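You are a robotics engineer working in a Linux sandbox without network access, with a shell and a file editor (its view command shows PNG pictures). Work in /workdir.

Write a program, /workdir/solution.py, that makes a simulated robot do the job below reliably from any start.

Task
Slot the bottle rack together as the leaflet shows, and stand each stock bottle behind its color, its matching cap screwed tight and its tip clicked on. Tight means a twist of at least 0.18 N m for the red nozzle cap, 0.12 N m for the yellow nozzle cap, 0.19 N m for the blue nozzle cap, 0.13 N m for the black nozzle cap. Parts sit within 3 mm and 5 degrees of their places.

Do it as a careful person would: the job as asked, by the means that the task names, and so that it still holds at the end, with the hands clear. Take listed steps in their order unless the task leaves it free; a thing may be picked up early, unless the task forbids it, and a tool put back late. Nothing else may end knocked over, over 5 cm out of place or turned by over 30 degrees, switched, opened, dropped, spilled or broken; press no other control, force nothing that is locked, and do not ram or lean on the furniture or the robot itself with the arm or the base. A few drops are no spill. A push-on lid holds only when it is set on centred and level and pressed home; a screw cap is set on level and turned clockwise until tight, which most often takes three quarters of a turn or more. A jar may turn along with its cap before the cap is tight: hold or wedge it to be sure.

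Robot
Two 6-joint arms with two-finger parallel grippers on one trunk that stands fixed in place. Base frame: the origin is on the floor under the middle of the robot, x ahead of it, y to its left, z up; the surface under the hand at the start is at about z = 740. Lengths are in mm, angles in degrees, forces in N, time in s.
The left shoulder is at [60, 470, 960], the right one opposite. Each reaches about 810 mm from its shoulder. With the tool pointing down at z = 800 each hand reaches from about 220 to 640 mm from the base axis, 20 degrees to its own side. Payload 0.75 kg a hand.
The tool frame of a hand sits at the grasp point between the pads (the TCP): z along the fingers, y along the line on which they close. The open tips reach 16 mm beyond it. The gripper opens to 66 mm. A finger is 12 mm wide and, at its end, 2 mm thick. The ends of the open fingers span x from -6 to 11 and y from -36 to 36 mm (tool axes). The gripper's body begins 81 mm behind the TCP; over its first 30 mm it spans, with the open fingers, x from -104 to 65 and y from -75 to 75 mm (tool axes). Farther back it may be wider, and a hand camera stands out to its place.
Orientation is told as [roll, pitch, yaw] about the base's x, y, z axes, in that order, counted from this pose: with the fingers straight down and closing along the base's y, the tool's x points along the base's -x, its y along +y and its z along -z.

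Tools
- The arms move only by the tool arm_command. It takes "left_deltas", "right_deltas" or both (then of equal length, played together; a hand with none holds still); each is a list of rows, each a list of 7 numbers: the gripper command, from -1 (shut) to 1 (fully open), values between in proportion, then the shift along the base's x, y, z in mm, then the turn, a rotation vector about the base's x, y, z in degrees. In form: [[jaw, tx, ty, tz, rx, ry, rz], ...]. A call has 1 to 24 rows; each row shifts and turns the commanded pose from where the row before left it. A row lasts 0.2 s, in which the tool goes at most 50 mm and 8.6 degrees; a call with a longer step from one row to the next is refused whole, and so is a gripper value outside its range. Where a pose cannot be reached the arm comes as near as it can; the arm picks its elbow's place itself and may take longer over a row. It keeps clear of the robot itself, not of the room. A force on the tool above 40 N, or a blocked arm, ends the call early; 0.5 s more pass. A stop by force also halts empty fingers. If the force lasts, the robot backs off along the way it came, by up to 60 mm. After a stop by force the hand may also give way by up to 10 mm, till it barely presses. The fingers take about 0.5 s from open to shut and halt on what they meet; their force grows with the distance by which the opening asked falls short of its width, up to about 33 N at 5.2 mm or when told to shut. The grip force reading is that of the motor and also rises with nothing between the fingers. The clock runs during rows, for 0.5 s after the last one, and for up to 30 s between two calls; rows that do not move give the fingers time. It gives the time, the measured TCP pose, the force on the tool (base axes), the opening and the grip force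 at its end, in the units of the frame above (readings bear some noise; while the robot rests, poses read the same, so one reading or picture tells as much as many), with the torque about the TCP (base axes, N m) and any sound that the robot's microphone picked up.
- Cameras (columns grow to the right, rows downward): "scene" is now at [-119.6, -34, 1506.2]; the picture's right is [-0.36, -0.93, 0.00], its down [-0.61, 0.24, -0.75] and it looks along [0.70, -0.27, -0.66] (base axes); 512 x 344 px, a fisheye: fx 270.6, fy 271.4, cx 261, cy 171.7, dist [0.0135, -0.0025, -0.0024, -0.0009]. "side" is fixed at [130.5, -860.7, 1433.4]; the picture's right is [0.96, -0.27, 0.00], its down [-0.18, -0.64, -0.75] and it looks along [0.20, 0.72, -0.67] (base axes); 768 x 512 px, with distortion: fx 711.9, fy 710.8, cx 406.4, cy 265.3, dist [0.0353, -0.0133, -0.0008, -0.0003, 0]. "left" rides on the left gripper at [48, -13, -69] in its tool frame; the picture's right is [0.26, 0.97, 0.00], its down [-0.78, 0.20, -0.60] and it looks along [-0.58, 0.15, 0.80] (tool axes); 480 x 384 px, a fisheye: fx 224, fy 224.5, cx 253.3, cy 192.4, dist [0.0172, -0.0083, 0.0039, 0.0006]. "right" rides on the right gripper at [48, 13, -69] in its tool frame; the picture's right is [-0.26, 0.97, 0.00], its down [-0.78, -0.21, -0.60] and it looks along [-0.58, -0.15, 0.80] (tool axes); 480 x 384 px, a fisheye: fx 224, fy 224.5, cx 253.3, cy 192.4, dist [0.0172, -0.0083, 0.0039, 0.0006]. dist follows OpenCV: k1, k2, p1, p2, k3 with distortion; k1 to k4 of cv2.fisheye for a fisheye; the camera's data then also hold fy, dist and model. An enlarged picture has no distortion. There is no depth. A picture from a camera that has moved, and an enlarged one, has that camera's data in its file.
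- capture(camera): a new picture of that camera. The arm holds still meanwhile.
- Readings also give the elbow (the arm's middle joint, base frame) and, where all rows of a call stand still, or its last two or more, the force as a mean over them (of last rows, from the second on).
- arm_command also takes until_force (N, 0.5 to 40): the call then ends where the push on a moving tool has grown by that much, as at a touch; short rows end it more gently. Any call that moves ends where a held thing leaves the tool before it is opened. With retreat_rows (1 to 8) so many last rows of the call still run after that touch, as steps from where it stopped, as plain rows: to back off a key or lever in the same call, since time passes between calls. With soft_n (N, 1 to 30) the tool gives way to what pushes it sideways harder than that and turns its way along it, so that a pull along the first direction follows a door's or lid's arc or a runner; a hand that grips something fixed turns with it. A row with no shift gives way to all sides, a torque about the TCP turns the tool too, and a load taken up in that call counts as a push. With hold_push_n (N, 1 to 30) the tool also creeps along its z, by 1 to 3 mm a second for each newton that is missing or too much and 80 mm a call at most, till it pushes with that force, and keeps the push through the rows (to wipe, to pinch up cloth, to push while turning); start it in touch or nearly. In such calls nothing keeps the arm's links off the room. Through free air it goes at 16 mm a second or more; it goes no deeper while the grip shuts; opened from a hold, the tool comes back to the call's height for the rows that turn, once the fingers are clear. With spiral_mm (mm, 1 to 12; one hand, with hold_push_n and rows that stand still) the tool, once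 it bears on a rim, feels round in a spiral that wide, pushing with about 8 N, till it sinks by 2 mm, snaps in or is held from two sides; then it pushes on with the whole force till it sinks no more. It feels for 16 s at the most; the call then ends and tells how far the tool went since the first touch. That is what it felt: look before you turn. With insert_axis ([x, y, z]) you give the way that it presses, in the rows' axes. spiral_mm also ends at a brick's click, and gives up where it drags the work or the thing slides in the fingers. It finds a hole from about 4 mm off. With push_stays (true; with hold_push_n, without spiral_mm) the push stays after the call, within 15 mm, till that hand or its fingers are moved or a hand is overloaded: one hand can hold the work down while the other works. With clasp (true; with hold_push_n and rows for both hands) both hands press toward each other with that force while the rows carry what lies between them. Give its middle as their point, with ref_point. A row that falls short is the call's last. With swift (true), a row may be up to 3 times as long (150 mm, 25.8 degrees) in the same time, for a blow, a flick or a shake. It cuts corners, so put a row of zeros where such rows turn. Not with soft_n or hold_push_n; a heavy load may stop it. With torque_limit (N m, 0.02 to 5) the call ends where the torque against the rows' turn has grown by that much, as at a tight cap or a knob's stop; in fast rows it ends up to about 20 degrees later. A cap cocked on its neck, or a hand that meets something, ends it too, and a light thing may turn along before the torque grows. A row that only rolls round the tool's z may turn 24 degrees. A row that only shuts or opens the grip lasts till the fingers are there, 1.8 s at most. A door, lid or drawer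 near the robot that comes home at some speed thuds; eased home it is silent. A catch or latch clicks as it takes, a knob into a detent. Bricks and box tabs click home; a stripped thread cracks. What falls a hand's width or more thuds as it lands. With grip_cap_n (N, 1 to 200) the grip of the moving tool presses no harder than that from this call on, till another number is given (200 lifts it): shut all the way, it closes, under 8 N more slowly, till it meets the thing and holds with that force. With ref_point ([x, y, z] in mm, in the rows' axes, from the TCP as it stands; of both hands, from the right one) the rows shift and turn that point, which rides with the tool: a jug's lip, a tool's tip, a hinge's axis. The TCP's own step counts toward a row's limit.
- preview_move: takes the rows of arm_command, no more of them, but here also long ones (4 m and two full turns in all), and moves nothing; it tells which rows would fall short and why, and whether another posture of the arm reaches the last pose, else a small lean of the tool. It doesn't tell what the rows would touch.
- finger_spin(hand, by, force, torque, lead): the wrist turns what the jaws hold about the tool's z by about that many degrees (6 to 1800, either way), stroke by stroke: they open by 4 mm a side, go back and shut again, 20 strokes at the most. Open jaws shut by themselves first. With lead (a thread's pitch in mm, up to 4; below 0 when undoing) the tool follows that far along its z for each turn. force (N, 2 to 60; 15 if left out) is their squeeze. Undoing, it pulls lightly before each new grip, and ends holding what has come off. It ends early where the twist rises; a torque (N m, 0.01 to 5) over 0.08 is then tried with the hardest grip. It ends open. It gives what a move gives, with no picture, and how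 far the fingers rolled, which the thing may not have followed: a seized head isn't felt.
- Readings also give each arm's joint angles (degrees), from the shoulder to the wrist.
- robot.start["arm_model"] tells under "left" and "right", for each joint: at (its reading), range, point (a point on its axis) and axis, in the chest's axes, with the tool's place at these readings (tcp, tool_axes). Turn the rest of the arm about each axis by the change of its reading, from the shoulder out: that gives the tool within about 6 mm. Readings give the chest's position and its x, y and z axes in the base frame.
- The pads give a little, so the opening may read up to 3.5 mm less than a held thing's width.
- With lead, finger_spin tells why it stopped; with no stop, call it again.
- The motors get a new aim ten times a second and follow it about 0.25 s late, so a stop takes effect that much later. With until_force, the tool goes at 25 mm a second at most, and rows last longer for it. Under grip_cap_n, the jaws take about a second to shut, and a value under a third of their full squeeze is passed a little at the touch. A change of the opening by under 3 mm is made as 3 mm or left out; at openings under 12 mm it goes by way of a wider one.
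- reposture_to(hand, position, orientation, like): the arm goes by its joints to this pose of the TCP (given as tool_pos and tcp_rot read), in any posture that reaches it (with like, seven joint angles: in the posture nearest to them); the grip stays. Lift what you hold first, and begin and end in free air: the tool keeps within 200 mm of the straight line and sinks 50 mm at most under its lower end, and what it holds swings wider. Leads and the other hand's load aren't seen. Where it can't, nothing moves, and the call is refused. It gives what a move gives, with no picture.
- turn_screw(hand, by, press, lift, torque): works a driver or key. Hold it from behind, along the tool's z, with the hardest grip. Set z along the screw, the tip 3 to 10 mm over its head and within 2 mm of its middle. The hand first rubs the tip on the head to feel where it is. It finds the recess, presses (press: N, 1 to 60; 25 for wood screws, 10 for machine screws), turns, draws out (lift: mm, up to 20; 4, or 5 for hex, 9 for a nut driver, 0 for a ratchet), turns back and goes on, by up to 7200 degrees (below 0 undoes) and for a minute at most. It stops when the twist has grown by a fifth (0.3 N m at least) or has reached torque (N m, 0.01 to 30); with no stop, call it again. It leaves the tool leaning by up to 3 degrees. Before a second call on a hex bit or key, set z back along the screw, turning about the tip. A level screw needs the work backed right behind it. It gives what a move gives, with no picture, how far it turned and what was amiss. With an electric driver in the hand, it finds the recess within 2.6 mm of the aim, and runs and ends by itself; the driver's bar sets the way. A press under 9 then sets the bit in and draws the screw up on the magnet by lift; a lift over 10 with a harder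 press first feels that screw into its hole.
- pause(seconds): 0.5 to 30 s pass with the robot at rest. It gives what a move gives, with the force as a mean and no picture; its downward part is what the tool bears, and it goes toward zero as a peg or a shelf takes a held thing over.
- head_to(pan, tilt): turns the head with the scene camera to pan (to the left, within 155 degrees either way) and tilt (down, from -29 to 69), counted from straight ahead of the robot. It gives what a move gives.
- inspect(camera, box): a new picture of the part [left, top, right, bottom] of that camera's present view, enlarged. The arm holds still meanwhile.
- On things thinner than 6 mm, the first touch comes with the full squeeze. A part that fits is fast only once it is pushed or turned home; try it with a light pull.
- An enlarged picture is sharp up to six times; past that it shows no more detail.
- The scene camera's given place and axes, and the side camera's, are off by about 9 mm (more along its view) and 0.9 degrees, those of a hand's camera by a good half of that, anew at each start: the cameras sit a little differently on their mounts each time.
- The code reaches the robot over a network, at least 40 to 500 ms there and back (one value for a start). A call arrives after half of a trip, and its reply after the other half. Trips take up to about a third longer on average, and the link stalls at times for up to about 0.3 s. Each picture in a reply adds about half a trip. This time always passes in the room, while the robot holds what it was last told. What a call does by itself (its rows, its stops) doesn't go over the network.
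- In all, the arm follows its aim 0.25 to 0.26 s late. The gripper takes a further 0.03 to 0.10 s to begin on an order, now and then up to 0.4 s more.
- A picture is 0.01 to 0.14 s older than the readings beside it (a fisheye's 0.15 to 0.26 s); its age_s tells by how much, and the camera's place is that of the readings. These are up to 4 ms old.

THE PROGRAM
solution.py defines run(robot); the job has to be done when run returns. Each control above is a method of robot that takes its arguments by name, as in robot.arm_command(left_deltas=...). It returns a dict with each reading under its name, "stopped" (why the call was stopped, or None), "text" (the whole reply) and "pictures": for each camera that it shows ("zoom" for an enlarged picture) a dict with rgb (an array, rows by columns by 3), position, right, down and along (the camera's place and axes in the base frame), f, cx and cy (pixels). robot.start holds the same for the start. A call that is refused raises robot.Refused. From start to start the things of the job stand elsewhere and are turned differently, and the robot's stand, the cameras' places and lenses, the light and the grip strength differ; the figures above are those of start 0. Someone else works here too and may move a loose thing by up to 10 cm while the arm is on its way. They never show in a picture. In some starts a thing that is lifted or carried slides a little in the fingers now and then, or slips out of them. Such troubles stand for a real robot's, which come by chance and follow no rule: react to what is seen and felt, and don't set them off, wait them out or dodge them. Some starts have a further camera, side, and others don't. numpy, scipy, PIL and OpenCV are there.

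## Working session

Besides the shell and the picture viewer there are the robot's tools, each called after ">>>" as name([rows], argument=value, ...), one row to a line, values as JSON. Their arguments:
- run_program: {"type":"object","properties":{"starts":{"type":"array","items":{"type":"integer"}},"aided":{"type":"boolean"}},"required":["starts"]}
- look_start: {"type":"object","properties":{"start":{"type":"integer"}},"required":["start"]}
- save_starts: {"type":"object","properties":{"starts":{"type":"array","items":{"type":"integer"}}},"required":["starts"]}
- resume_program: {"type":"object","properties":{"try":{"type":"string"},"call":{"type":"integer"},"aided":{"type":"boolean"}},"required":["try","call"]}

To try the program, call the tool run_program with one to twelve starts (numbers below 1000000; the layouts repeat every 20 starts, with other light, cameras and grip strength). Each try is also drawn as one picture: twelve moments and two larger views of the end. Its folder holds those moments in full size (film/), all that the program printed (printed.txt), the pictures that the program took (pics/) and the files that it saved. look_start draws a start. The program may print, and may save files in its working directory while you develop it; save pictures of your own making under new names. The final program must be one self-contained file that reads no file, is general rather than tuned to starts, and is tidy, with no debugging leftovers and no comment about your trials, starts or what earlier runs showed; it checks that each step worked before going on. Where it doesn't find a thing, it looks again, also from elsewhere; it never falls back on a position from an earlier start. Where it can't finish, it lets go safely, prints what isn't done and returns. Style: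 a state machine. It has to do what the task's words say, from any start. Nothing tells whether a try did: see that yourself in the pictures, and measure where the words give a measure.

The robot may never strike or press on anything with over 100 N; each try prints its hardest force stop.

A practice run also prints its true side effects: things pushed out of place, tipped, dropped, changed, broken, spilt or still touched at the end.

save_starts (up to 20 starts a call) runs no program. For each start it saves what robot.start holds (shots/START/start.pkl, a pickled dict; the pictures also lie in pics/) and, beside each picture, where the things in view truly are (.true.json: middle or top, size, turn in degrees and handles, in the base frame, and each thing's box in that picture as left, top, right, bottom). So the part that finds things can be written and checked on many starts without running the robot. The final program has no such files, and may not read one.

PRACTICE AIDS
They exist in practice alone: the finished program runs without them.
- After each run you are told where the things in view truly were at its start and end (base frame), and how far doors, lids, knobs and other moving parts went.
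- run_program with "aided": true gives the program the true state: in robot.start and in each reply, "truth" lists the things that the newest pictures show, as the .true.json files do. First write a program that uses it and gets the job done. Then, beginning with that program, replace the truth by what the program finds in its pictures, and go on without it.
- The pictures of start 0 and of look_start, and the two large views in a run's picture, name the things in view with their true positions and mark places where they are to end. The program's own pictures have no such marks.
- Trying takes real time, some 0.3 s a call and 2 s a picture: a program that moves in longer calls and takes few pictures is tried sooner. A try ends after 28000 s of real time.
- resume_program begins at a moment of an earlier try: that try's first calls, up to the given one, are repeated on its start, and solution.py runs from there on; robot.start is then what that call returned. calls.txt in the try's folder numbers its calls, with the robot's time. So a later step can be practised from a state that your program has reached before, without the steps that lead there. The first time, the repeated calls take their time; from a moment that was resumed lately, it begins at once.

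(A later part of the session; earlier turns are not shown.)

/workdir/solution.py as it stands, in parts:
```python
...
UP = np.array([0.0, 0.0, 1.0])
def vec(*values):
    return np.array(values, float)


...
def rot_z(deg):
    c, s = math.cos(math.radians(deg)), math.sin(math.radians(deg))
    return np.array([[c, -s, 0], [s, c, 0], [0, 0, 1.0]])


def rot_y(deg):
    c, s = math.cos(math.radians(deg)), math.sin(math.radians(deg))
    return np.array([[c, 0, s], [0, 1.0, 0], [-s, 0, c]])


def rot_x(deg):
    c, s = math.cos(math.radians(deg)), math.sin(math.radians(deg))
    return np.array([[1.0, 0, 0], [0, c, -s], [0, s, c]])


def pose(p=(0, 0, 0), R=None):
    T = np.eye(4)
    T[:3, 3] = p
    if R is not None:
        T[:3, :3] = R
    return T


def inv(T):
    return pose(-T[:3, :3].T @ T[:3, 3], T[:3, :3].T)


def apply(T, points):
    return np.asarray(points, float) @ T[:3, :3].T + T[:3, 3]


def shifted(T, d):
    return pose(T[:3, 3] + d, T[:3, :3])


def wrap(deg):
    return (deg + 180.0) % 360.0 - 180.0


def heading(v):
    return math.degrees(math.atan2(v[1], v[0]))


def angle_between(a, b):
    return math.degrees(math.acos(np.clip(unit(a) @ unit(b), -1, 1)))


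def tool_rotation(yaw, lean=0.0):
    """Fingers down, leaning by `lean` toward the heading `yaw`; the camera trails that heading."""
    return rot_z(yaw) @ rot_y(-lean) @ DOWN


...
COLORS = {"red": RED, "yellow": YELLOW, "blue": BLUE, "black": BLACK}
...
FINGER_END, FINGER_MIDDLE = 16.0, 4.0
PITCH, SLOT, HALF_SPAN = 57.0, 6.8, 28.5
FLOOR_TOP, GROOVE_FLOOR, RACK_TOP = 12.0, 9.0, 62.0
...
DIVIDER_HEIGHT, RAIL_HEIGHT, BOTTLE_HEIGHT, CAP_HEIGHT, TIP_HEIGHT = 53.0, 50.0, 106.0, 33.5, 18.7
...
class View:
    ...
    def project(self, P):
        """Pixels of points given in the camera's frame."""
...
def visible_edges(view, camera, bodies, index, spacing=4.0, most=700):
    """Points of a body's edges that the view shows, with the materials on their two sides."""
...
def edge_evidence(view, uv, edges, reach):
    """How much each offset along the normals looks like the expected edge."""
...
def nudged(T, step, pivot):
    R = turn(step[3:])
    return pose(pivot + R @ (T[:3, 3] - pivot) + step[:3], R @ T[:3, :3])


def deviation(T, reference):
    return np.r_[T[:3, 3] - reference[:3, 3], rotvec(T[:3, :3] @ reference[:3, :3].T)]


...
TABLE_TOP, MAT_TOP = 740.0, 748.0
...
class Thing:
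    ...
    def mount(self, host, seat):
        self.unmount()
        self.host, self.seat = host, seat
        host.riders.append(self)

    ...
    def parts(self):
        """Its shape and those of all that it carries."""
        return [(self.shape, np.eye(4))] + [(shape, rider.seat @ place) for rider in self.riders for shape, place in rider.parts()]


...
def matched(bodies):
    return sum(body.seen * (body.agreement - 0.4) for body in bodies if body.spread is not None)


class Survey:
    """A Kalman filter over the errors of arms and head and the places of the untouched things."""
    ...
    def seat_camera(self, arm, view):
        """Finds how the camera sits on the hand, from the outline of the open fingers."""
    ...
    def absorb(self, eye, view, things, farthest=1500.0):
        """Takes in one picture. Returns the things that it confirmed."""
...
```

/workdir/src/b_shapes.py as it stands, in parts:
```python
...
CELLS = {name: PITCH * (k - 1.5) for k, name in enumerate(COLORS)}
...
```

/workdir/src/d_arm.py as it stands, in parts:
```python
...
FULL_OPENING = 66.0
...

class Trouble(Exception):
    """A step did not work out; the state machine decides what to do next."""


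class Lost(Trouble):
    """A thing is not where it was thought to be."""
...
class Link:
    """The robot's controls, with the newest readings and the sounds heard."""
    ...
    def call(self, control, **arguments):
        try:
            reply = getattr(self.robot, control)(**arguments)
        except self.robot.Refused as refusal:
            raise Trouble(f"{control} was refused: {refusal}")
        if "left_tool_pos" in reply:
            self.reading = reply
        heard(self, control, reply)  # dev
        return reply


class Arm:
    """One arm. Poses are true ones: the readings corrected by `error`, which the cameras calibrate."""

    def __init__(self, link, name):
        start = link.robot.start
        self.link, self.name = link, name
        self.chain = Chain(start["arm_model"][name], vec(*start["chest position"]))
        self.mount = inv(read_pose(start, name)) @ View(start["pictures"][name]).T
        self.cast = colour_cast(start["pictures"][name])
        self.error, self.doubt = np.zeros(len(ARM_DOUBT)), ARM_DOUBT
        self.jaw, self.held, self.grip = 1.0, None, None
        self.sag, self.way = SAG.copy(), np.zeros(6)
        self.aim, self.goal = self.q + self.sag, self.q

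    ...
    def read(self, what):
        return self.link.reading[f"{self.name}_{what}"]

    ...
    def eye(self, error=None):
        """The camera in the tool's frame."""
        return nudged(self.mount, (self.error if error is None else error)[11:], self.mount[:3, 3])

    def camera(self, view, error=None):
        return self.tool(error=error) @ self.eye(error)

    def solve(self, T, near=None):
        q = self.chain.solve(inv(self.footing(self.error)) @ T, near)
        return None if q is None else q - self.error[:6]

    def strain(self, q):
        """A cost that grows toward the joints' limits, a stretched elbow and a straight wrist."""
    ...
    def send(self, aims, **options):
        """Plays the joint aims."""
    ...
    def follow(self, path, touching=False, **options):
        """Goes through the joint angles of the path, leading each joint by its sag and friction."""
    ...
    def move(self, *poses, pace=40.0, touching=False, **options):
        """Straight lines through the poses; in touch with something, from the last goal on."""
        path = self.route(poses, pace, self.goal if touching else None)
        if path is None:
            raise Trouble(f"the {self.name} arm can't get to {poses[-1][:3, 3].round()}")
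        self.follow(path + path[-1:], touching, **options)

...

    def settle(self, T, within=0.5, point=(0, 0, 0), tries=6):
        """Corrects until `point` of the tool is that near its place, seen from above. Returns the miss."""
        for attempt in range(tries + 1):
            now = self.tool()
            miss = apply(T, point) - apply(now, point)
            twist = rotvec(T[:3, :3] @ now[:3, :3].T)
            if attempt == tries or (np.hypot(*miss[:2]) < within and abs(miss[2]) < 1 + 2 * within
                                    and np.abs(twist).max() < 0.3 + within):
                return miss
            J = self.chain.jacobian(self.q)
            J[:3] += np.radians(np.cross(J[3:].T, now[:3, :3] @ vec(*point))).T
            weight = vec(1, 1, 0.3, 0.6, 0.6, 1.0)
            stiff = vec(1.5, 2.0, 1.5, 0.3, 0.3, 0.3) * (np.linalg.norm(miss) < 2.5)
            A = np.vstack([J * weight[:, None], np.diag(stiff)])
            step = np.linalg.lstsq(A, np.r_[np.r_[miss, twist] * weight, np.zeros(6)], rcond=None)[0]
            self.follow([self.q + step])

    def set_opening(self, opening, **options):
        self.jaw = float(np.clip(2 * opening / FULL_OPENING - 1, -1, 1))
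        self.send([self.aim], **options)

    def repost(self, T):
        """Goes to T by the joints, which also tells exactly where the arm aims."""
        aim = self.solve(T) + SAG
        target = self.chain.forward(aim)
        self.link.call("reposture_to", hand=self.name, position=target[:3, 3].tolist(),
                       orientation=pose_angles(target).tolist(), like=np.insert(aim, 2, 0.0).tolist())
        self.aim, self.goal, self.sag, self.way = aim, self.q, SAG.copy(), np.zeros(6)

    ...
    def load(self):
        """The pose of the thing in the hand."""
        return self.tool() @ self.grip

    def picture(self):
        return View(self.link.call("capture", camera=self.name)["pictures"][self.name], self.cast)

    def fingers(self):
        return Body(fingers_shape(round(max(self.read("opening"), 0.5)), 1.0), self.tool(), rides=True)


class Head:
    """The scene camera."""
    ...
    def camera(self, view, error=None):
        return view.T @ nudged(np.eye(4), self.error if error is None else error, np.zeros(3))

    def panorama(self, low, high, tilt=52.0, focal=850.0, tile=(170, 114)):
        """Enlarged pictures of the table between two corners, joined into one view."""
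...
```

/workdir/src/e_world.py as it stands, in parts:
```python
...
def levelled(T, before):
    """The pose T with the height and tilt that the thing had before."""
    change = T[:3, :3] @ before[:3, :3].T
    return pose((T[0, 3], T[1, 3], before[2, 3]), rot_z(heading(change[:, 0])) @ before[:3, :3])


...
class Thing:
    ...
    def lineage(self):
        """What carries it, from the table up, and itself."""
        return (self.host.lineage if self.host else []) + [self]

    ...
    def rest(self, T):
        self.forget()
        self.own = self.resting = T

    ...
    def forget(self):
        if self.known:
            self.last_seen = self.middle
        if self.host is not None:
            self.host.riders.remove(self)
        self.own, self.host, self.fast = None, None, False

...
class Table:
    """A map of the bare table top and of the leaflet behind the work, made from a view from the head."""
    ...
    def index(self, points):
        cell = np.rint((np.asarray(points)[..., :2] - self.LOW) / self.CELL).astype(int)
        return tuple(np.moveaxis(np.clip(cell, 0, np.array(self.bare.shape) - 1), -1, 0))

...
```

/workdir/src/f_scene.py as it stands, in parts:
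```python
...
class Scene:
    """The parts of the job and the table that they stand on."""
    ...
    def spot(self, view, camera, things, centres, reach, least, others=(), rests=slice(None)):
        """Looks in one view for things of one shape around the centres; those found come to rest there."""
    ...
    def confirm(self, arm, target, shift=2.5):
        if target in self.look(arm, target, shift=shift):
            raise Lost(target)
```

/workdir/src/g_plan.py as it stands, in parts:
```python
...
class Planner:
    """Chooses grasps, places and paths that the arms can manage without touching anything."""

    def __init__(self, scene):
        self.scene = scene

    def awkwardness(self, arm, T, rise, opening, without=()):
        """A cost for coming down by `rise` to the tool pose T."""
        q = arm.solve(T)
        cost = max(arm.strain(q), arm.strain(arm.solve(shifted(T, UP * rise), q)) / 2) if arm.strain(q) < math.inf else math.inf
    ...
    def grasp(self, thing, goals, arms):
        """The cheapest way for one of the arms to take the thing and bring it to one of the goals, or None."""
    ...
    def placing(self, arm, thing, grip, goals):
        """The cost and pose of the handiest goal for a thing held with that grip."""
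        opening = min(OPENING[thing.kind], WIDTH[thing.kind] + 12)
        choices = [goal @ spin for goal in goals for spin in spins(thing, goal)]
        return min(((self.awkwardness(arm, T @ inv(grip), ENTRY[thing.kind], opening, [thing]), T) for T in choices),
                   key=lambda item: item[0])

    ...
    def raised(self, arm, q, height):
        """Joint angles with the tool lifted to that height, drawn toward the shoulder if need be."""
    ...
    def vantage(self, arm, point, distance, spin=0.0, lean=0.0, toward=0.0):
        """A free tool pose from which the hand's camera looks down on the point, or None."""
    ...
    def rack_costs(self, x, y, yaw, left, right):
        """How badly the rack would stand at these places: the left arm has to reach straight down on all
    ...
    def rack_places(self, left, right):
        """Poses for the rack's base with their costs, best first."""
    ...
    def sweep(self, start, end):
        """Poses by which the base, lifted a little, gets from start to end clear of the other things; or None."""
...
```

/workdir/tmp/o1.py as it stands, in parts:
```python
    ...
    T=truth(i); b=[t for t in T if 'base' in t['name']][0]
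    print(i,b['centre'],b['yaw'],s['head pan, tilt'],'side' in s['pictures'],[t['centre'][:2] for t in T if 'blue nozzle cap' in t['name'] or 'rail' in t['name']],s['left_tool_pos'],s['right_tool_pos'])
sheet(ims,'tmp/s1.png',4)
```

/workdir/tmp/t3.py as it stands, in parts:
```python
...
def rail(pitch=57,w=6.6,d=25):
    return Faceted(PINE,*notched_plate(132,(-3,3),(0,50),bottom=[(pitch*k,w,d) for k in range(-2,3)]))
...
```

```bash
cd /workdir; python3 - <<'E'
p='src/d_arm.py'; s=open(p).read()
s=s.replace('''    def settle(self, T,''','''    def relax(self):
        """Stops pressing on whatever the tool touches."""
        self.send([self.q + self.sag] * 2)
        self.goal, self.way = self.q, np.zeros(6)

    def settle(self, T,''')
open(p,'w').write(s)
E
cat > src/h_skills.py <<'E'


# ---------------------------------------------------------------- handling

PRESS = 3.5
LOOSE_CAP, TIGHT_CAP, TIP_SEAT = BOTTLE_HEIGHT - 7.0, BOTTLE_HEIGHT - 11.0, 18.5
TIGHT = {"red": 0.18, "yellow": 0.12, "blue": 0.19, "black": 0.13}


class Fitting:
    """Guides the thing in an arm's hand relative to its seat on a host. Offsets are along the seat's
    axes; it tilts about the point `pivot` along the seat's x."""

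    def __init__(self, scene, arm, host, seat, pivot=0.0):
        self.scene, self.arm, self.host = scene, arm, host
        self.seat, self.pivot = seat, pose((pivot, 0, 0))

    def tool(self, height, along=0.0, across=0.0, roll=0.0, pitch=0.0, yaw=0.0):
        offset = pose((along, across, height), rot_z(yaw) @ rot_y(pitch) @ rot_x(roll))
        return self.host.T @ self.seat @ self.pivot @ offset @ inv(self.pivot) @ inv(self.arm.grip)

    @property
    def offset(self):
        return deviation(inv(self.host.T @ self.seat @ self.pivot) @ self.arm.load @ self.pivot, np.eye(4))

    @property
    def height(self):
        return self.offset[2]

    def go(self, height, pace=5.0, touching=False, **offsets):
        self.arm.move(self.tool(height, **offsets), pace=pace, touching=touching)
        note("  go", round(height, 1), {k: round(v, 1) for k, v in offsets.items()}, self.offset.round(1), self.arm.read("force"))  # dev

    def look(self):
        doubted = self.scene.look(self.arm, self.host)
        if self.host in doubted:
            raise Lost(self.host)
        return not doubted

    def hover(self, height, within=0.5, **offsets):
        """Lines the thing up at that height, by sight."""
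        for _ in range(3):
            self.go(height, **offsets)
            aim = self.tool(height, **offsets)
            self.look()
            if np.linalg.norm(deviation(self.tool(height, **offsets), aim)) < 3:
                break
        self.arm.settle(self.tool(height, **offsets), within, (self.arm.grip @ self.pivot)[:3, 3])

    def feel(self, level, steps):
        """Bears lightly on an edge at that level and goes through the offsets until the thing drops past it."""
        self.go(level - PRESS, 2.5, True, **steps[0])
        for offsets in steps:
            if self.height < level - 4.2:
                return True
            self.go(self.height - PRESS, 1.0, True, **offsets)
        return self.height < level - 4.2


class Hands:
    """What the arms can do with the parts."""

    def __init__(self, link, scene):
        self.link, self.scene, self.planner = link, scene, Planner(scene)
        self.left, self.right = self.arms = Arm(link, "left"), Arm(link, "right")

    @staticmethod
    def parking(arm):
        side = math.copysign(1, arm.chain.shoulder[1])
        return pose(arm.chain.shoulder + (140, 290 * side, 140), tool_rotation(40 * side))

    def park(self, arm):
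        if np.linalg.norm(arm.tool()[:3, 3] - self.parking(arm)[:3, 3]) > 40:
            self.planner.travel(arm, self.parking(arm))

    def travel(self, arm, T):
        self.park(self.right if arm is self.left else self.left)
        self.planner.travel(arm, T)

    def take(self, thing, plan):
        """Takes hold of the thing and lifts it free. Returns False if it lies too far off for the plan."""
        arm, planned = plan.arm, thing.T

        def tool(height):
            return shifted(thing.T @ plan.spin @ inv(plan.grip), UP * height)

        arm.jaw = jaw_for(OPENING[thing.kind])
        self.travel(arm, tool(65 if thing.kind == "bottle" else 45))
        self.scene.confirm(arm, thing, shift=4)
        if np.linalg.norm(deviation(thing.T, planned)) > 12:
            return False
        arm.move(tool(14), pace=12)
        self.scene.confirm(arm, thing, shift=1.5)
        arm.move(tool(0), pace=7)
        arm.settle(tool(0), 0.6, PAD)
        between = inv(arm.tool()) @ thing.T @ plan.spin
        self.shut(arm, thing)
        thing.forget()
        arm.held, arm.grip = thing, nudged(plan.grip, np.r_[(apply(between, apply(inv(plan.grip), PAD)) - PAD) * (1, 0, 1), 0, 0, 0], PAD)
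        arm.move(shifted(arm.tool(), UP * (12 if thing.kind == "base" else 18)), pace=4)
        if thing.kind != "base":
            arm.move(shifted(arm.tool(), UP * 30), pace=15)
        return True

    @staticmethod
    def shut(arm, thing):
        arm.set_opening(0)
        note("  shut", thing.name, arm.read("opening"), arm.read("grip_force"))  # dev
        if not -4 < arm.read("opening") - WIDTH[thing.kind] < 2:
            raise Trouble(f"the fingers did not close on the {thing.name}")

    @staticmethod
    def let_go(arm, rise):
        thing = arm.held
        arm.relax()
        arm.set_opening(min(OPENING[thing.kind], WIDTH[thing.kind] + 12))
        arm.held = None
        arm.move(shifted(arm.tool(), UP * 20), pace=7)
        arm.move(shifted(arm.tool(), UP * (rise - 20)), pace=20)

    def set_down(self, arm, T):
        """Lowers the thing in the hand to the pose T on the table and leaves it there."""
        thing = arm.held
        arm.move(shifted(T, UP * 5) @ inv(arm.grip), pace=10)
        arm.move(shifted(T, -UP * 1.5) @ inv(arm.grip), pace=2.5, touching=True)
        thing.rest(levelled(arm.load, T))
        self.let_go(arm, 55)
        self.scene.confirm(arm, thing, shift=4)

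    def carry_base(self, arm, way):
        arm.move(*[T @ inv(arm.grip) for T in way[1:]], pace=20)
        self.set_down(arm, shifted(way[-1], -UP * ENTRY["base"]))

    def approach(self, arm, host, seat, height, pivot=0.0, **offsets):
        """Brings the thing in the hand over its seat, turned as suits the arm."""
        thing = arm.held
        cost, goal = self.planner.placing(arm, thing, arm.grip, [host.T @ seat])
        if cost == math.inf:
            raise Trouble(f"the {thing.name} can't be brought to its place as it is held")
        fitting = Fitting(self.scene, arm, host, inv(host.T) @ goal, pivot)
        self.travel(arm, fitting.tool(height, **offsets))
        fitting.look()
        return fitting

    def slot_in(self, arm, seat):
        """Halves a divider into the wall, or the rail into the dividers: a tilted edge is swept
        across the slots till it drops in, then slid along them till the notches meet."""
        divider = arm.held.kind == "divider"
        top, notch, groove, pivot = (53.0, 27.3, 3.0, HALF_SPAN) if divider else (50.0, 22.0, 0.0, 0.0)
        fit = self.approach(arm, self.scene.base, seat, top + 28, pivot, along=-3)
        side = min((1, -1), key=lambda s: arm.strain(arm.solve(fit.tool(top, roll=6 * s))))
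        for attempt in range(4):
            fit.hover(top + 7, 1.0, along=-3, across=1.5 * side, roll=6 * side)
            if fit.feel(top, [dict(along=-3, across=side * y, roll=6 * side) for y in np.arange(1.5, -10, -1.5)]):
                break
        else:
            raise Trouble(f"the {arm.held.name} does not enter its slot")
        fit.go(fit.height - 1, 4, along=-3)
        for attempt in range(6):
            way = 1 if divider or attempt % 2 == 0 else -1
            start, pitch = (-2.5, -5.0) if divider else (-1.0 * way, 0.0)
            fit.go(notch + 8, 5, True, along=start, pitch=pitch)
            fit.look()
            fit.go(notch + 3, 3, True, along=start, pitch=pitch)
            if fit.feel(notch, [dict(along=start + way * x, pitch=pitch) for x in np.arange(0, 9 if divider else 16, 1.5)]):
                break
        else:
            raise Trouble(f"the notches of the {arm.held.name} do not meet")
        fit.go(fit.height - 1, 4)
        fit.look()
        fit.go(groove + 3, 4, True)
        for yaw in (0, 0, 2, -2, 3, -3, 0):
            fit.go(min(fit.height, 0) - PRESS, 2.5, True, yaw=yaw)
            if fit.height < 1.0 and yaw == 0:
                break
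        self.leave_on(fit, seat, 55)

    def leave_on(self, fit, seat, rise):
        fit.arm.held.mount(fit.host, seat)
        self.let_go(fit.arm, rise)

    def lower_into(self, arm, host, seat, mouth, within):
        """Lowers a round thing into or onto its host, whose mouth is that far above the seat."""
        fit = self.approach(arm, host, seat, mouth + 22)
        for attempt in range(5):
            fit.hover(mouth + 5, within)
            nudge = dict(zip(("along", "across"), 1.2 * within * attempt * rot_z(120 * attempt)[:2, 0]))
            fit.go(mouth - 7, 2.5, True, **nudge)
            if fit.height < mouth - 4:
                fit.go(-2.5, 5, True)
                return fit
        raise Trouble(f"the {arm.held.name} does not go into its place")

    def stand_in(self, arm, seat):
        self.leave_on(self.lower_into(arm, self.scene.base, seat, RACK_TOP - FLOOR_TOP, 0.7), seat, 62)

    def cap(self, arm, bottle, seat):
        self.leave_on(self.lower_into(arm, bottle, seat, BOTTLE_HEIGHT - LOOSE_CAP, 0.5), seat, 45)

    def click_on(self, arm, cap, seat):
        fit = self.lower_into(arm, cap, seat, CAP_HEIGHT - TIP_SEAT, 0.4)
        q = arm.q
        for force in (8, 14, 20, 26, 32):
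            arm.send([arm.bearing(q, force)] * 3)
            note("  press", force, fit.offset.round(1), arm.read("force"))  # dev
        self.leave_on(fit, seat, 40)

    def screw(self, arm, cap):
        """Turns a cap down about the wrist's own axis, bearing on it so that its bottle stays put."""
        clockwise = arm.chain.side * np.eye(6)[5]
        bearing = heading(cap.T[:3, 3] - arm.chain.shoulder)

        def tool(height, yaw):
            return pose(cap.T[:3, 3] + UP * (FINGER_END + 0.5 + height), tool_rotation(bearing + yaw))

        arm.jaw = jaw_for(44)
        self.travel(arm, tool(48, 130))
        for stroke in range(3):
            self.scene.confirm(arm, cap)
            arm.move(tool(16, 130), pace=12)
            self.scene.confirm(arm, cap, shift=1)
            arm.move(tool(0, 130), pace=6)
            arm.settle(tool(0, 130), 0.5, PAD * (0, 0, 1))
            self.shut(arm, cap)
            q, z = arm.q, arm.tool()[2, 3]
            for angle in range(0, 281, 20):
                arm.send([arm.bearing(q + angle * clockwise, 20)] * 4)
                note("  turn", stroke, angle, round(arm.tool()[2, 3] - z, 1), round((arm.aim - arm.q) @ clockwise, 1), arm.read("ft_torque")[2], arm.read("force"), arm.read("opening"))  # dev
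                if abs(arm.read("ft_torque")[2]) > {"red": 0.45, "yellow": 0.35, "blue": 0.6, "black": 0.8}[cap.colour]:
                    stroke = 9
                    break
            arm.relax()
            arm.set_opening(44)
            arm.move(shifted(arm.tool(), UP * 16), pace=6)
            if stroke == 9:
                break
            arm.follow([arm.q + (q - arm.q) * clockwise ** 2] * 2)
        arm.move(shifted(arm.tool(), UP * 25), pace=12)
        self.scene.confirm(arm, cap)
        note("  cap at", cap.seat[:3, 3].round(1), cap.seat[:2, 2].round(3))  # dev


def jaw_for(opening):
    return float(np.clip(2 * opening / FULL_OPENING - 1, -1, 1))
E
cat > src/i_job.py <<'E'


# ---------------------------------------------------------------- the job

State = enum.Enum("State", "SURVEY CHOOSE FIND SHIFT_RACK TAKE FIT CHECK SCREW INSPECT RECOVER FINISH DONE")
Step = collections.namedtuple("Step", "title parts host seat")
MOST_TRIES, MOST_TROUBLES = 7, 30


class Job:
    """The state machine. Each state is a method that returns the next state."""

    def __init__(self, robot):
        self.link, self.scene = Link(robot), Scene()
        self.hands, self.head = Hands(self.link, self.scene), Head(self.link)
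        self.planner = self.hands.planner
        self.step = self.part = self.arm = self.trouble = None
        self.tries, self.troubles, self.rack_moves = collections.Counter(), 0, 0

    def run(self, state=State.SURVEY):
        while state is not State.DONE:
            checkpoint(self, state)  # dev
            try:
                state = getattr(self, state.name.lower())()
            except Trouble as trouble:
                print(f"Trouble: {trouble}")
                self.trouble, self.troubles = trouble, self.troubles + 1
                state = State.DONE if state is State.FINISH else State.RECOVER if self.troubles < MOST_TROUBLES else State.FINISH

    def open_steps(self):
        """What is still to do, in the leaflet's order; the cells far from the right arm come first."""
        scene, base = self.scene, self.scene.base
        colours = sorted(COLORS, key=lambda c: -np.linalg.norm(apply(base.T, (CELLS[c], 0, 0)) - self.hands.right.chain.shoulder))
        taken = [thing.seat[0, 3] for thing in scene.dividers if thing.fast]
        spare = [thing for thing in scene.dividers if not thing.fast]
        steps = [Step(f"slot in divider {k}", spare, base, pose((x, 0, GROOVE_FLOOR), rot_z(90)))
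                 for k, x in enumerate(STATIONS, 1) if x not in taken]
        steps += [Step("slot in the rail", [scene.rail], base, pose((0, -HALF_SPAN, FLOOR_TOP)))] * (not scene.rail.fast)
        steps += [Step(f"stand the {c} bottle in the rack", [scene.bottles[c]], base, pose((CELLS[c], 0, FLOOR_TOP)))
                  for c in colours if not scene.bottles[c].fast]
        steps += [Step(f"set the {c} cap on", [scene.caps[c]], scene.bottles[c], pose((0, 0, LOOSE_CAP)))
                  for c in colours if scene.caps[c].host is None]
        steps += [Step(f"screw the {c} cap tight", [scene.caps[c]], scene.bottles[c], None) for c in colours if not scene.caps[c].fast]
        return steps + [Step(f"click the {c} tip on", [scene.tips[c]], scene.caps[c], pose((0, 0, TIP_SEAT)))
                        for c in colours if not scene.tips[c].fast]

    def survey(self):
        """Finds the parts from the head, and calibrates head and arms against them."""
        scene, head = self.scene, self.head
        for arm in self.hands.arms:
            arm.repost(self.hands.parking(arm))
        view = head.panorama(*HEAD_SPAN)
        for things in ([scene.base], [scene.rail], *([bottle] for bottle in scene.bottles.values())):
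            scene.spot(view, view.T, things, HEAD_SPAN, (0, 0), 0.35, rests=slice(1))
        if not scene.base.known:
            raise Trouble("the rack's base is not to be seen")
        scene.table = Table(view, view.T, scene.known)
        scene.spot(view, view.T, scene.dividers, *self.region([scene.rail], 300), 0.4, rests=slice(1))
        scene.table = Table(view, view.T, scene.known)
        for cap in scene.caps.values():
            scene.spot(view, view.T, [cap], *self.region(scene.bottles.values(), 280), 0.5, rests=slice(1))
        marks = scene.known
        survey = Survey([head, *self.hands.arms], marks)
        survey.absorb(head, view, marks)
        for arm, near in ((self.hands.right, scene.caps.values()), (self.hands.left, scene.dividers)):
            self.calibrate(survey, arm, marks, [thing for thing in near if thing.known] or [scene.base])
        for thing in marks:
            thing.rest(thing.own)
        scene.table = Table(view, head.camera(view), marks)
        for tip in scene.tips.values():
            scene.spot(view, head.camera(view), [tip], *self.region(scene.caps.values(), 170), 0.48)
        return State.CHOOSE

    @staticmethod
    def region(things, reach):
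        centres = [thing.middle for thing in things if thing.known]
        return (centres, reach) if centres else (HEAD_SPAN, (0, 0))

    def calibrate(self, survey, arm, marks, near):
        """Shows the arm's camera the things from several sides."""
        seated, good = False, 0
        sides = [(0, 0, 0), (-110, 0, 0), (0, 25, 60), (0, 25, -60), (100, 0, 0)]
        views = [(near, side) for side in sides] + [([self.scene.base], side) for side in sides]
        for k, (things, side) in enumerate(views):
            T = self.planner.vantage(arm, np.mean([thing.middle for thing in things], 0), 130, *side)
            if T is None or (good >= 6 and k > len(sides)):
                continue
            self.hands.travel(arm, T)
            view = arm.picture()
            seated = seated or survey.seat_camera(arm, view)
            good += bool(survey.absorb(arm, view, marks, 380))
            note("calibrate", arm.name, k, seated, good, arm.error.round(1), np.sqrt(np.diag(survey.P))[survey.blocks[arm]][:6].round(2))  # dev
        if good < 3:
            raise Trouble(f"the {arm.name} hand's camera could not be calibrated")

    def choose(self):
        scene = self.scene
        if not scene.base.known:
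            self.part = scene.base
            return State.FIND
        steps = self.open_steps()
        if not steps:
            return State.INSPECT
        self.step = steps[0]
        if self.rack_moves < 4 and not scene.rail.fast and self.rack_cost() > self.planner.rack_places(*self.hands.arms)[0][0] + 22:
            return State.SHIFT_RACK
        self.tries[self.step.title] += 1
        if self.tries[self.step.title] > MOST_TRIES:
            return State.FINISH
        place = self.step.host.T[:3, 3] if self.step.seat is None else (self.step.host.T @ self.step.seat)[:3, 3]
        self.part = min(self.step.parts, key=lambda part: np.linalg.norm(part.middle - place) if part.known else math.inf)
        return State.FIND if not self.part.known else State.SCREW if self.step.seat is None else State.TAKE

    def rack_cost(self):
        T = self.scene.base.T
        return float(self.planner.rack_costs(T[0, 3:], T[1, 3:], vec(heading(T[:3, 0])), *self.hands.arms)[0])

    def shift_rack(self):
        """Moves the base to where both arms can work on it."""
        base, options = self.scene.base, []
        for cost, goal in self.planner.rack_places(*self.hands.arms):
            if options and cost > min(option[0] for option in options):
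                break
            plan = self.planner.grasp(base, [goal], self.hands.arms)
            if plan and self.planner.sweep(base.T, goal):
                options.append((cost + 0.3 * plan.cost + 0.06 * abs(wrap(heading(goal[:3, 0]) - heading(base.T[:3, 0]))), plan))
        self.rack_moves += 1
        if options:
            plan = min(options, key=lambda option: option[0])[1]
            self.arm, self.part = plan.arm, base
            note("rack", plan.arm.name, plan.goal[:3, 3], heading(plan.goal[:3, 0]), plan.cost, min(o[0] for o in options), self.rack_cost())  # dev
            way = self.planner.sweep(base.T, plan.goal)
            if self.hands.take(base, plan):
                self.hands.carry_base(plan.arm, way)
        return State.CHOOSE

    def take(self):
        plan = self.planner.grasp(self.part, [self.step.host.T @ self.step.seat], self.hands.arms)
        if plan is None:
            raise Trouble(f"there is no way to take the {self.part.name} to its place")
        self.arm = plan.arm
        note("plan", self.part.name, plan.arm.name, round(plan.cost, 1), plan.arm.solve(self.part.T @ plan.spin @ inv(plan.grip)).round(), plan.arm.solve(plan.goal @ inv(plan.grip)).round(), round(angle_between(plan.grip[:3, 2], -UP)))  # dev
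        return State.FIT if self.hands.take(self.part, plan) else State.CHOOSE

    def fit(self):
        hands, arm, (_, _, host, seat) = self.hands, self.arm, self.step
        if self.part.kind == "bottle":
            hands.stand_in(arm, seat)
        elif self.part.kind == "cap":
            hands.cap(arm, host, seat)
        elif self.part.kind == "tip":
            hands.click_on(arm, host, seat)
        else:
            hands.slot_in(arm, seat)
        return State.CHECK

    def check(self):
        """Looks whether the part just left really sits in its place."""
        part, seat = self.part, self.step.seat
        self.scene.confirm(self.arm, part)
        miss, tilt = part.seat[:3, 3] - seat[:3, 3], angle_between(part.seat[:3, 2], UP)
        note("check", part.name, miss.round(1), round(tilt, 1))  # dev
        if np.abs(miss).max() > {"divider": 2.0, "rail": 2.0}.get(part.kind, 4.0) or tilt > (8 if part.round else 3):
            part.rest(part.T)
            raise Trouble(f"the {part.name} does not sit in its place")
        part.fast = part.kind != "cap"
        part.seat = pose(part.seat[:3, 3] * (1, 1, 0) + seat[:3, 3] * UP) if part.kind == "bottle" else seat
        return State.CHOOSE

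    def screw(self):
        self.arm = self.hands.left
        self.hands.screw(self.arm, self.part)
        self.part.fast = True
        return State.CHOOSE

    def find(self):
        """Looks for the missing part near where it was, then from the head, then all over the table."""
        part, scene = self.part, self.scene
        around = [] if part.last_seen is None else [(part.last_seen, spin) for spin in (0, 90, -90)]
        grid = [(vec(x, y, 0), 0) for y in (-330, -130, 70, 270, 470) for x in (290, 480)]
        grid.sort(key=lambda item: np.linalg.norm(item[0] - np.mean([t.middle for t in scene.known if t.kind == part.kind] or [scene.base.last_seen * UP if not scene.base.known else scene.base.middle], 0)))
        for centre, spin in around + [(None, 0)] + grid:
            if centre is None:
                for arm in self.hands.arms:
                    self.hands.park(arm)
                view = self.head.panorama(*HEAD_SPAN)
                scene.spot(view, self.head.camera(view), [part], HEAD_SPAN, (0, 0), 0.6)
            else:
                centre = vec(centre[0], centre[1], MAT_TOP)
                arm = min(self.hands.arms, key=lambda arm: np.linalg.norm(centre - arm.chain.shoulder))
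                T = self.planner.vantage(arm, centre, 190, spin)
                if T is not None:
                    arm.jaw = 1.0
                    self.hands.travel(arm, T)
                    view = arm.picture()
                    scene.spot(view, arm.camera(view), [part], [centre], 190, 0.55, [arm.fingers()])
            if part.known:
                return State.CHOOSE
        print(f"The {part.name} is nowhere to be found.")
        return State.FINISH

    def recover(self):
        """Gets the hand clear and the picture of things right after a trouble."""
        if self.scene.table is None:
            return State.SURVEY if self.troubles < 3 else State.FINISH
        if isinstance(self.trouble, Lost):
            self.trouble.thing.lineage[0 if self.trouble.thing is not self.part else -1].forget()
        for arm in self.hands.arms:
            if arm.held and arm.read("opening") < 2:
                arm.held.last_seen, arm.held = arm.load[:3, 3], None
            if arm is self.arm:
                if not arm.held:
                    arm.set_opening(max(arm.read("opening") + 10, 24))
                higher = self.planner.raised(arm, arm.q, min(arm.tool()[2, 3] + 70, 980))
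                arm.move(arm.tool(higher), pace=12)
                arm.repost(arm.tool())
            if arm.held:
                self.tries[self.step.title] += 1
                return State.FIT if self.tries[self.step.title] <= MOST_TRIES and self.step.host.known and arm.held.kind != "base" else State.FINISH
        return State.CHOOSE

    def inspect(self):
        return State.FINISH

    def finish(self):
        for step in self.open_steps() if self.scene.base.known else [Step("anything", None, None, None)]:
            print(f"Not done: {step.title}")
        for arm in self.hands.arms:
            if not arm.held and self.scene.table is not None:
                self.hands.park(arm)
        return State.DONE


def run(robot):
    return develop(robot)  # dev
    Job(robot).run()
E
cat > exp/dev.py <<'E'


import pickle, time, io, base64, zlib, traceback
np.set_printoptions(precision=2, suppress=True, linewidth=220)
DEV = dict(calls=0, n=0, clock=0, log=None, resume=None, stop=None, sounds=[])
def note(*a):
    if DEV['log'] is None: DEV['log'] = open('log.txt', 'w')
    print('[%d %.0f]' % (DEV['calls'], DEV['clock']), *a, file=DEV['log'], flush=True)
def heard(link, control, reply):
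    DEV['calls'] += 1; DEV['clock'] = reply.get('clock', DEV['clock'])
    extra = {k: v for k, v in reply.items() if not k.startswith(('left', 'right', 'chest', 'head', 'clock', 'text', 'pictures', 'truth')) and v}
    if extra: note('   REPLY', control, extra)
    lines = [l for l in reply.get('text', '').split('\n') if any(w in l.lower() for w in ('click', 'thud', 'crack', 'sound', 'heard', 'short'))]
    if lines: note('   TEXT', lines)
def dev_overlay(view, camera, bodies, k=2):
    im = cv2.resize(view.rgb[:, :, ::-1], None, fx=k, fy=k, interpolation=cv2.INTER_CUBIC)
    for i, b in enumerate(bodies):
        if b.spread is None: continue
        e = visible_edges(view, camera, bodies, i)
        if not len(e['local']): continue
        uv = view.project(apply(inv(camera) @ b.T, e['local']))
        sc, pl = edge_evidence(view, uv, e, 3); ok = ((sc > 0.1) & (abs(pl) < 1.5)).any(1)
        for (u, v), o in zip((uv + .5) * k - .5, ok): cv2.circle(im, (int(round(u)), int(round(v))), 1, (0, 255, 0) if o else (255, 0, 255), -1)
    return im
def seen(scene, arm, view, camera, expected, bodies, chain, free, fits):
    s = ' | '.join('%s %.2f/%d %s' % (t.name, b.agreement, b.seen, deviation(expected @ inv(camera) @ b.T, t.T).round(1)) for t, b in zip(chain, free))
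    if arm.held: s += ' | HELD %.2f/%d %s' % (free[-1].agreement, free[-1].seen, deviation(arm.eye() @ inv(camera) @ free[-1].T, arm.grip).round(1))
    note('  look', s, [round(matched(f[2])) for f in fits])
    cv2.imwrite('o%04d.jpg' % DEV['calls'], dev_overlay(view, camera, bodies), [cv2.IMWRITE_JPEG_QUALITY, 85])
def plain(job):
    T = job.scene.things; ix = lambda t: None if t is None else T.index(t)
    things = [dict(own=t.own, resting=t.resting, host=ix(t.host), seat=t.seat, last_seen=t.last_seen, fast=t.fast) for t in T]
    arms = [dict({k: v for k, v in a.__dict__.items() if k not in ('link', 'chain', 'held')}, held=ix(a.held)) for a in job.hands.arms]
    tb = job.scene.table
    return dict(things=things, arms=arms, head=(job.head.error, job.head.cast), table=tb and (np.packbits(tb.bare), tb.bare.shape, tb.far), part=ix(job.part),
                arm=job.arm and job.arm.name, step=job.step and (job.step.title, [ix(p) for p in job.step.parts], ix(job.step.host), job.step.seat),
                rack_moves=job.rack_moves, calls=DEV['calls'], start=DEV['start'])
def restore(job, d):
    T = job.scene.things; th = lambda i: None if i is None else T[i]
    for t, s in zip(T, d['things']):
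        t.__dict__.update(s); t.host = th(s['host'])
        if t.host: t.host.riders.append(t)
    for a, s in zip(job.hands.arms, d['arms']): a.__dict__.update(s); a.held = th(s['held'])
    job.head.error, job.head.cast = d['head']
    if d['table']:
        tb = job.scene.table = Table.__new__(Table); bits, shape, tb.far = d['table']
        tb.bare = np.unpackbits(bits)[:shape[0] * shape[1]].reshape(shape) > 0
        tb.space = tb.CELL * (cv2.distanceTransform(np.pad(tb.bare, 1).astype(np.uint8), cv2.DIST_L2, 5)[1:-1, 1:-1] - 0.5)
    job.part = th(d['part']); job.arm = d['arm'] and getattr(job.hands, d['arm']); job.rack_moves = d['rack_moves']
    if d['step']: job.step = Step(d['step'][0], [T[i] for i in d['step'][1]], th(d['step'][2]), d['step'][3])
    DEV['calls'] = d['calls']
class Enough(Exception): pass
def checkpoint(job, state):
    note('STATE', state.name, job.step.title if job.step and state.name != 'CHOOSE' else '', job.trouble if state.name == 'RECOVER' else '')
    if state.name != 'RECOVER': pickle.dump((state.name, plain(job)), open('state_%04d.pkl' % DEV['calls'], 'wb'))
    if DEV['stop'] and DEV['stop'](job, state): raise Enough
def slim(start):
    out = {k: v for k, v in start.items() if k not in ('truth', 'pictures', 'text')}
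    out['pictures'] = {k: dict(p, rgb=p['rgb'][::8, ::8].copy()) for k, p in start['pictures'].items() if k != 'side'}
    return out
def develop(robot):
    state = State.SURVEY
    if DEV['resume']:
        class Proxy:
            def __getattr__(s, k): return getattr(robot, k)
        here = np.r_[robot.start['left_tool_pos'], robot.start['right_tool_pos']]
        name, d = pickle.loads(zlib.decompress(base64.b64decode(DEV['resume'])))
        p = Proxy(); p.start = DEV['start'] = d['start']; job = Job(p); job.link.reading = robot.start; restore(job, d); state = State[name]
    else:
        DEV['start'] = slim(robot.start); job = Job(robot)
    try: job.run(state)
    except Enough: pass
    except Exception: note(traceback.format_exc()); print(traceback.format_exc()[-600:])
    note('END')
E
cat > build.py <<'E'
#!/usr/bin/env python3
"""build.py final | dev [stop-expression] [state.pkl]"""
import sys,glob,base64,zlib,re
src=''.join(open(f).read() for f in sorted(glob.glob('/workdir/src/[a-y]_*.py')))
if sys.argv[1]=='final':
    out=''.join(l for l in src.splitlines(True) if not l.rstrip().endswith('# dev'))
else:
    out=src+open('/workdir/exp/dev.py').read()
    if len(sys.argv)>2 and sys.argv[2]: out+="DEV['stop']=lambda job,state: %s\n"%sys.argv[2]
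    if len(sys.argv)>3: out+="DEV['resume']=%r\n"%base64.b64encode(zlib.compress(open(sys.argv[3],'rb').read())).decode()
compile(out,'solution.py','exec'); open('/workdir/solution.py','w').write(out); print(len(out.splitlines()),'lines')
E
sed -i 's/self.jaw = float(np.clip(2 \* opening \/ FULL_OPENING - 1, -1, 1))/self.jaw = jaw_for(opening)/' src/d_arm.py
python3 - <<'E'
p='/workdir/src/h_skills.py'; s=open(p).read()
i=s.index('\n\ndef jaw_for'); f=s[i:]; open(p,'w').write(s[:i])
p='/workdir/src/d_arm.py'; s=open(p).read()
s=s.replace('\n\nclass Trouble(',f+'\n\nclass Trouble(',1); open(p,'w').write(s)
E
chmod +x build.py; ./build.py dev; head -c 1500 runs/016_start100/calls.txt
```

```text
2215 lines
1 3.5 s reposture_to
2 6.1 s reposture_to
3 7.6 s head_to
4 7.9 s capture
5 9.0 s inspect
6 10.3 s inspect
7 11.1 s inspect
8 11.9 s inspect
9 12.6 s inspect
10 13.6 s inspect
```

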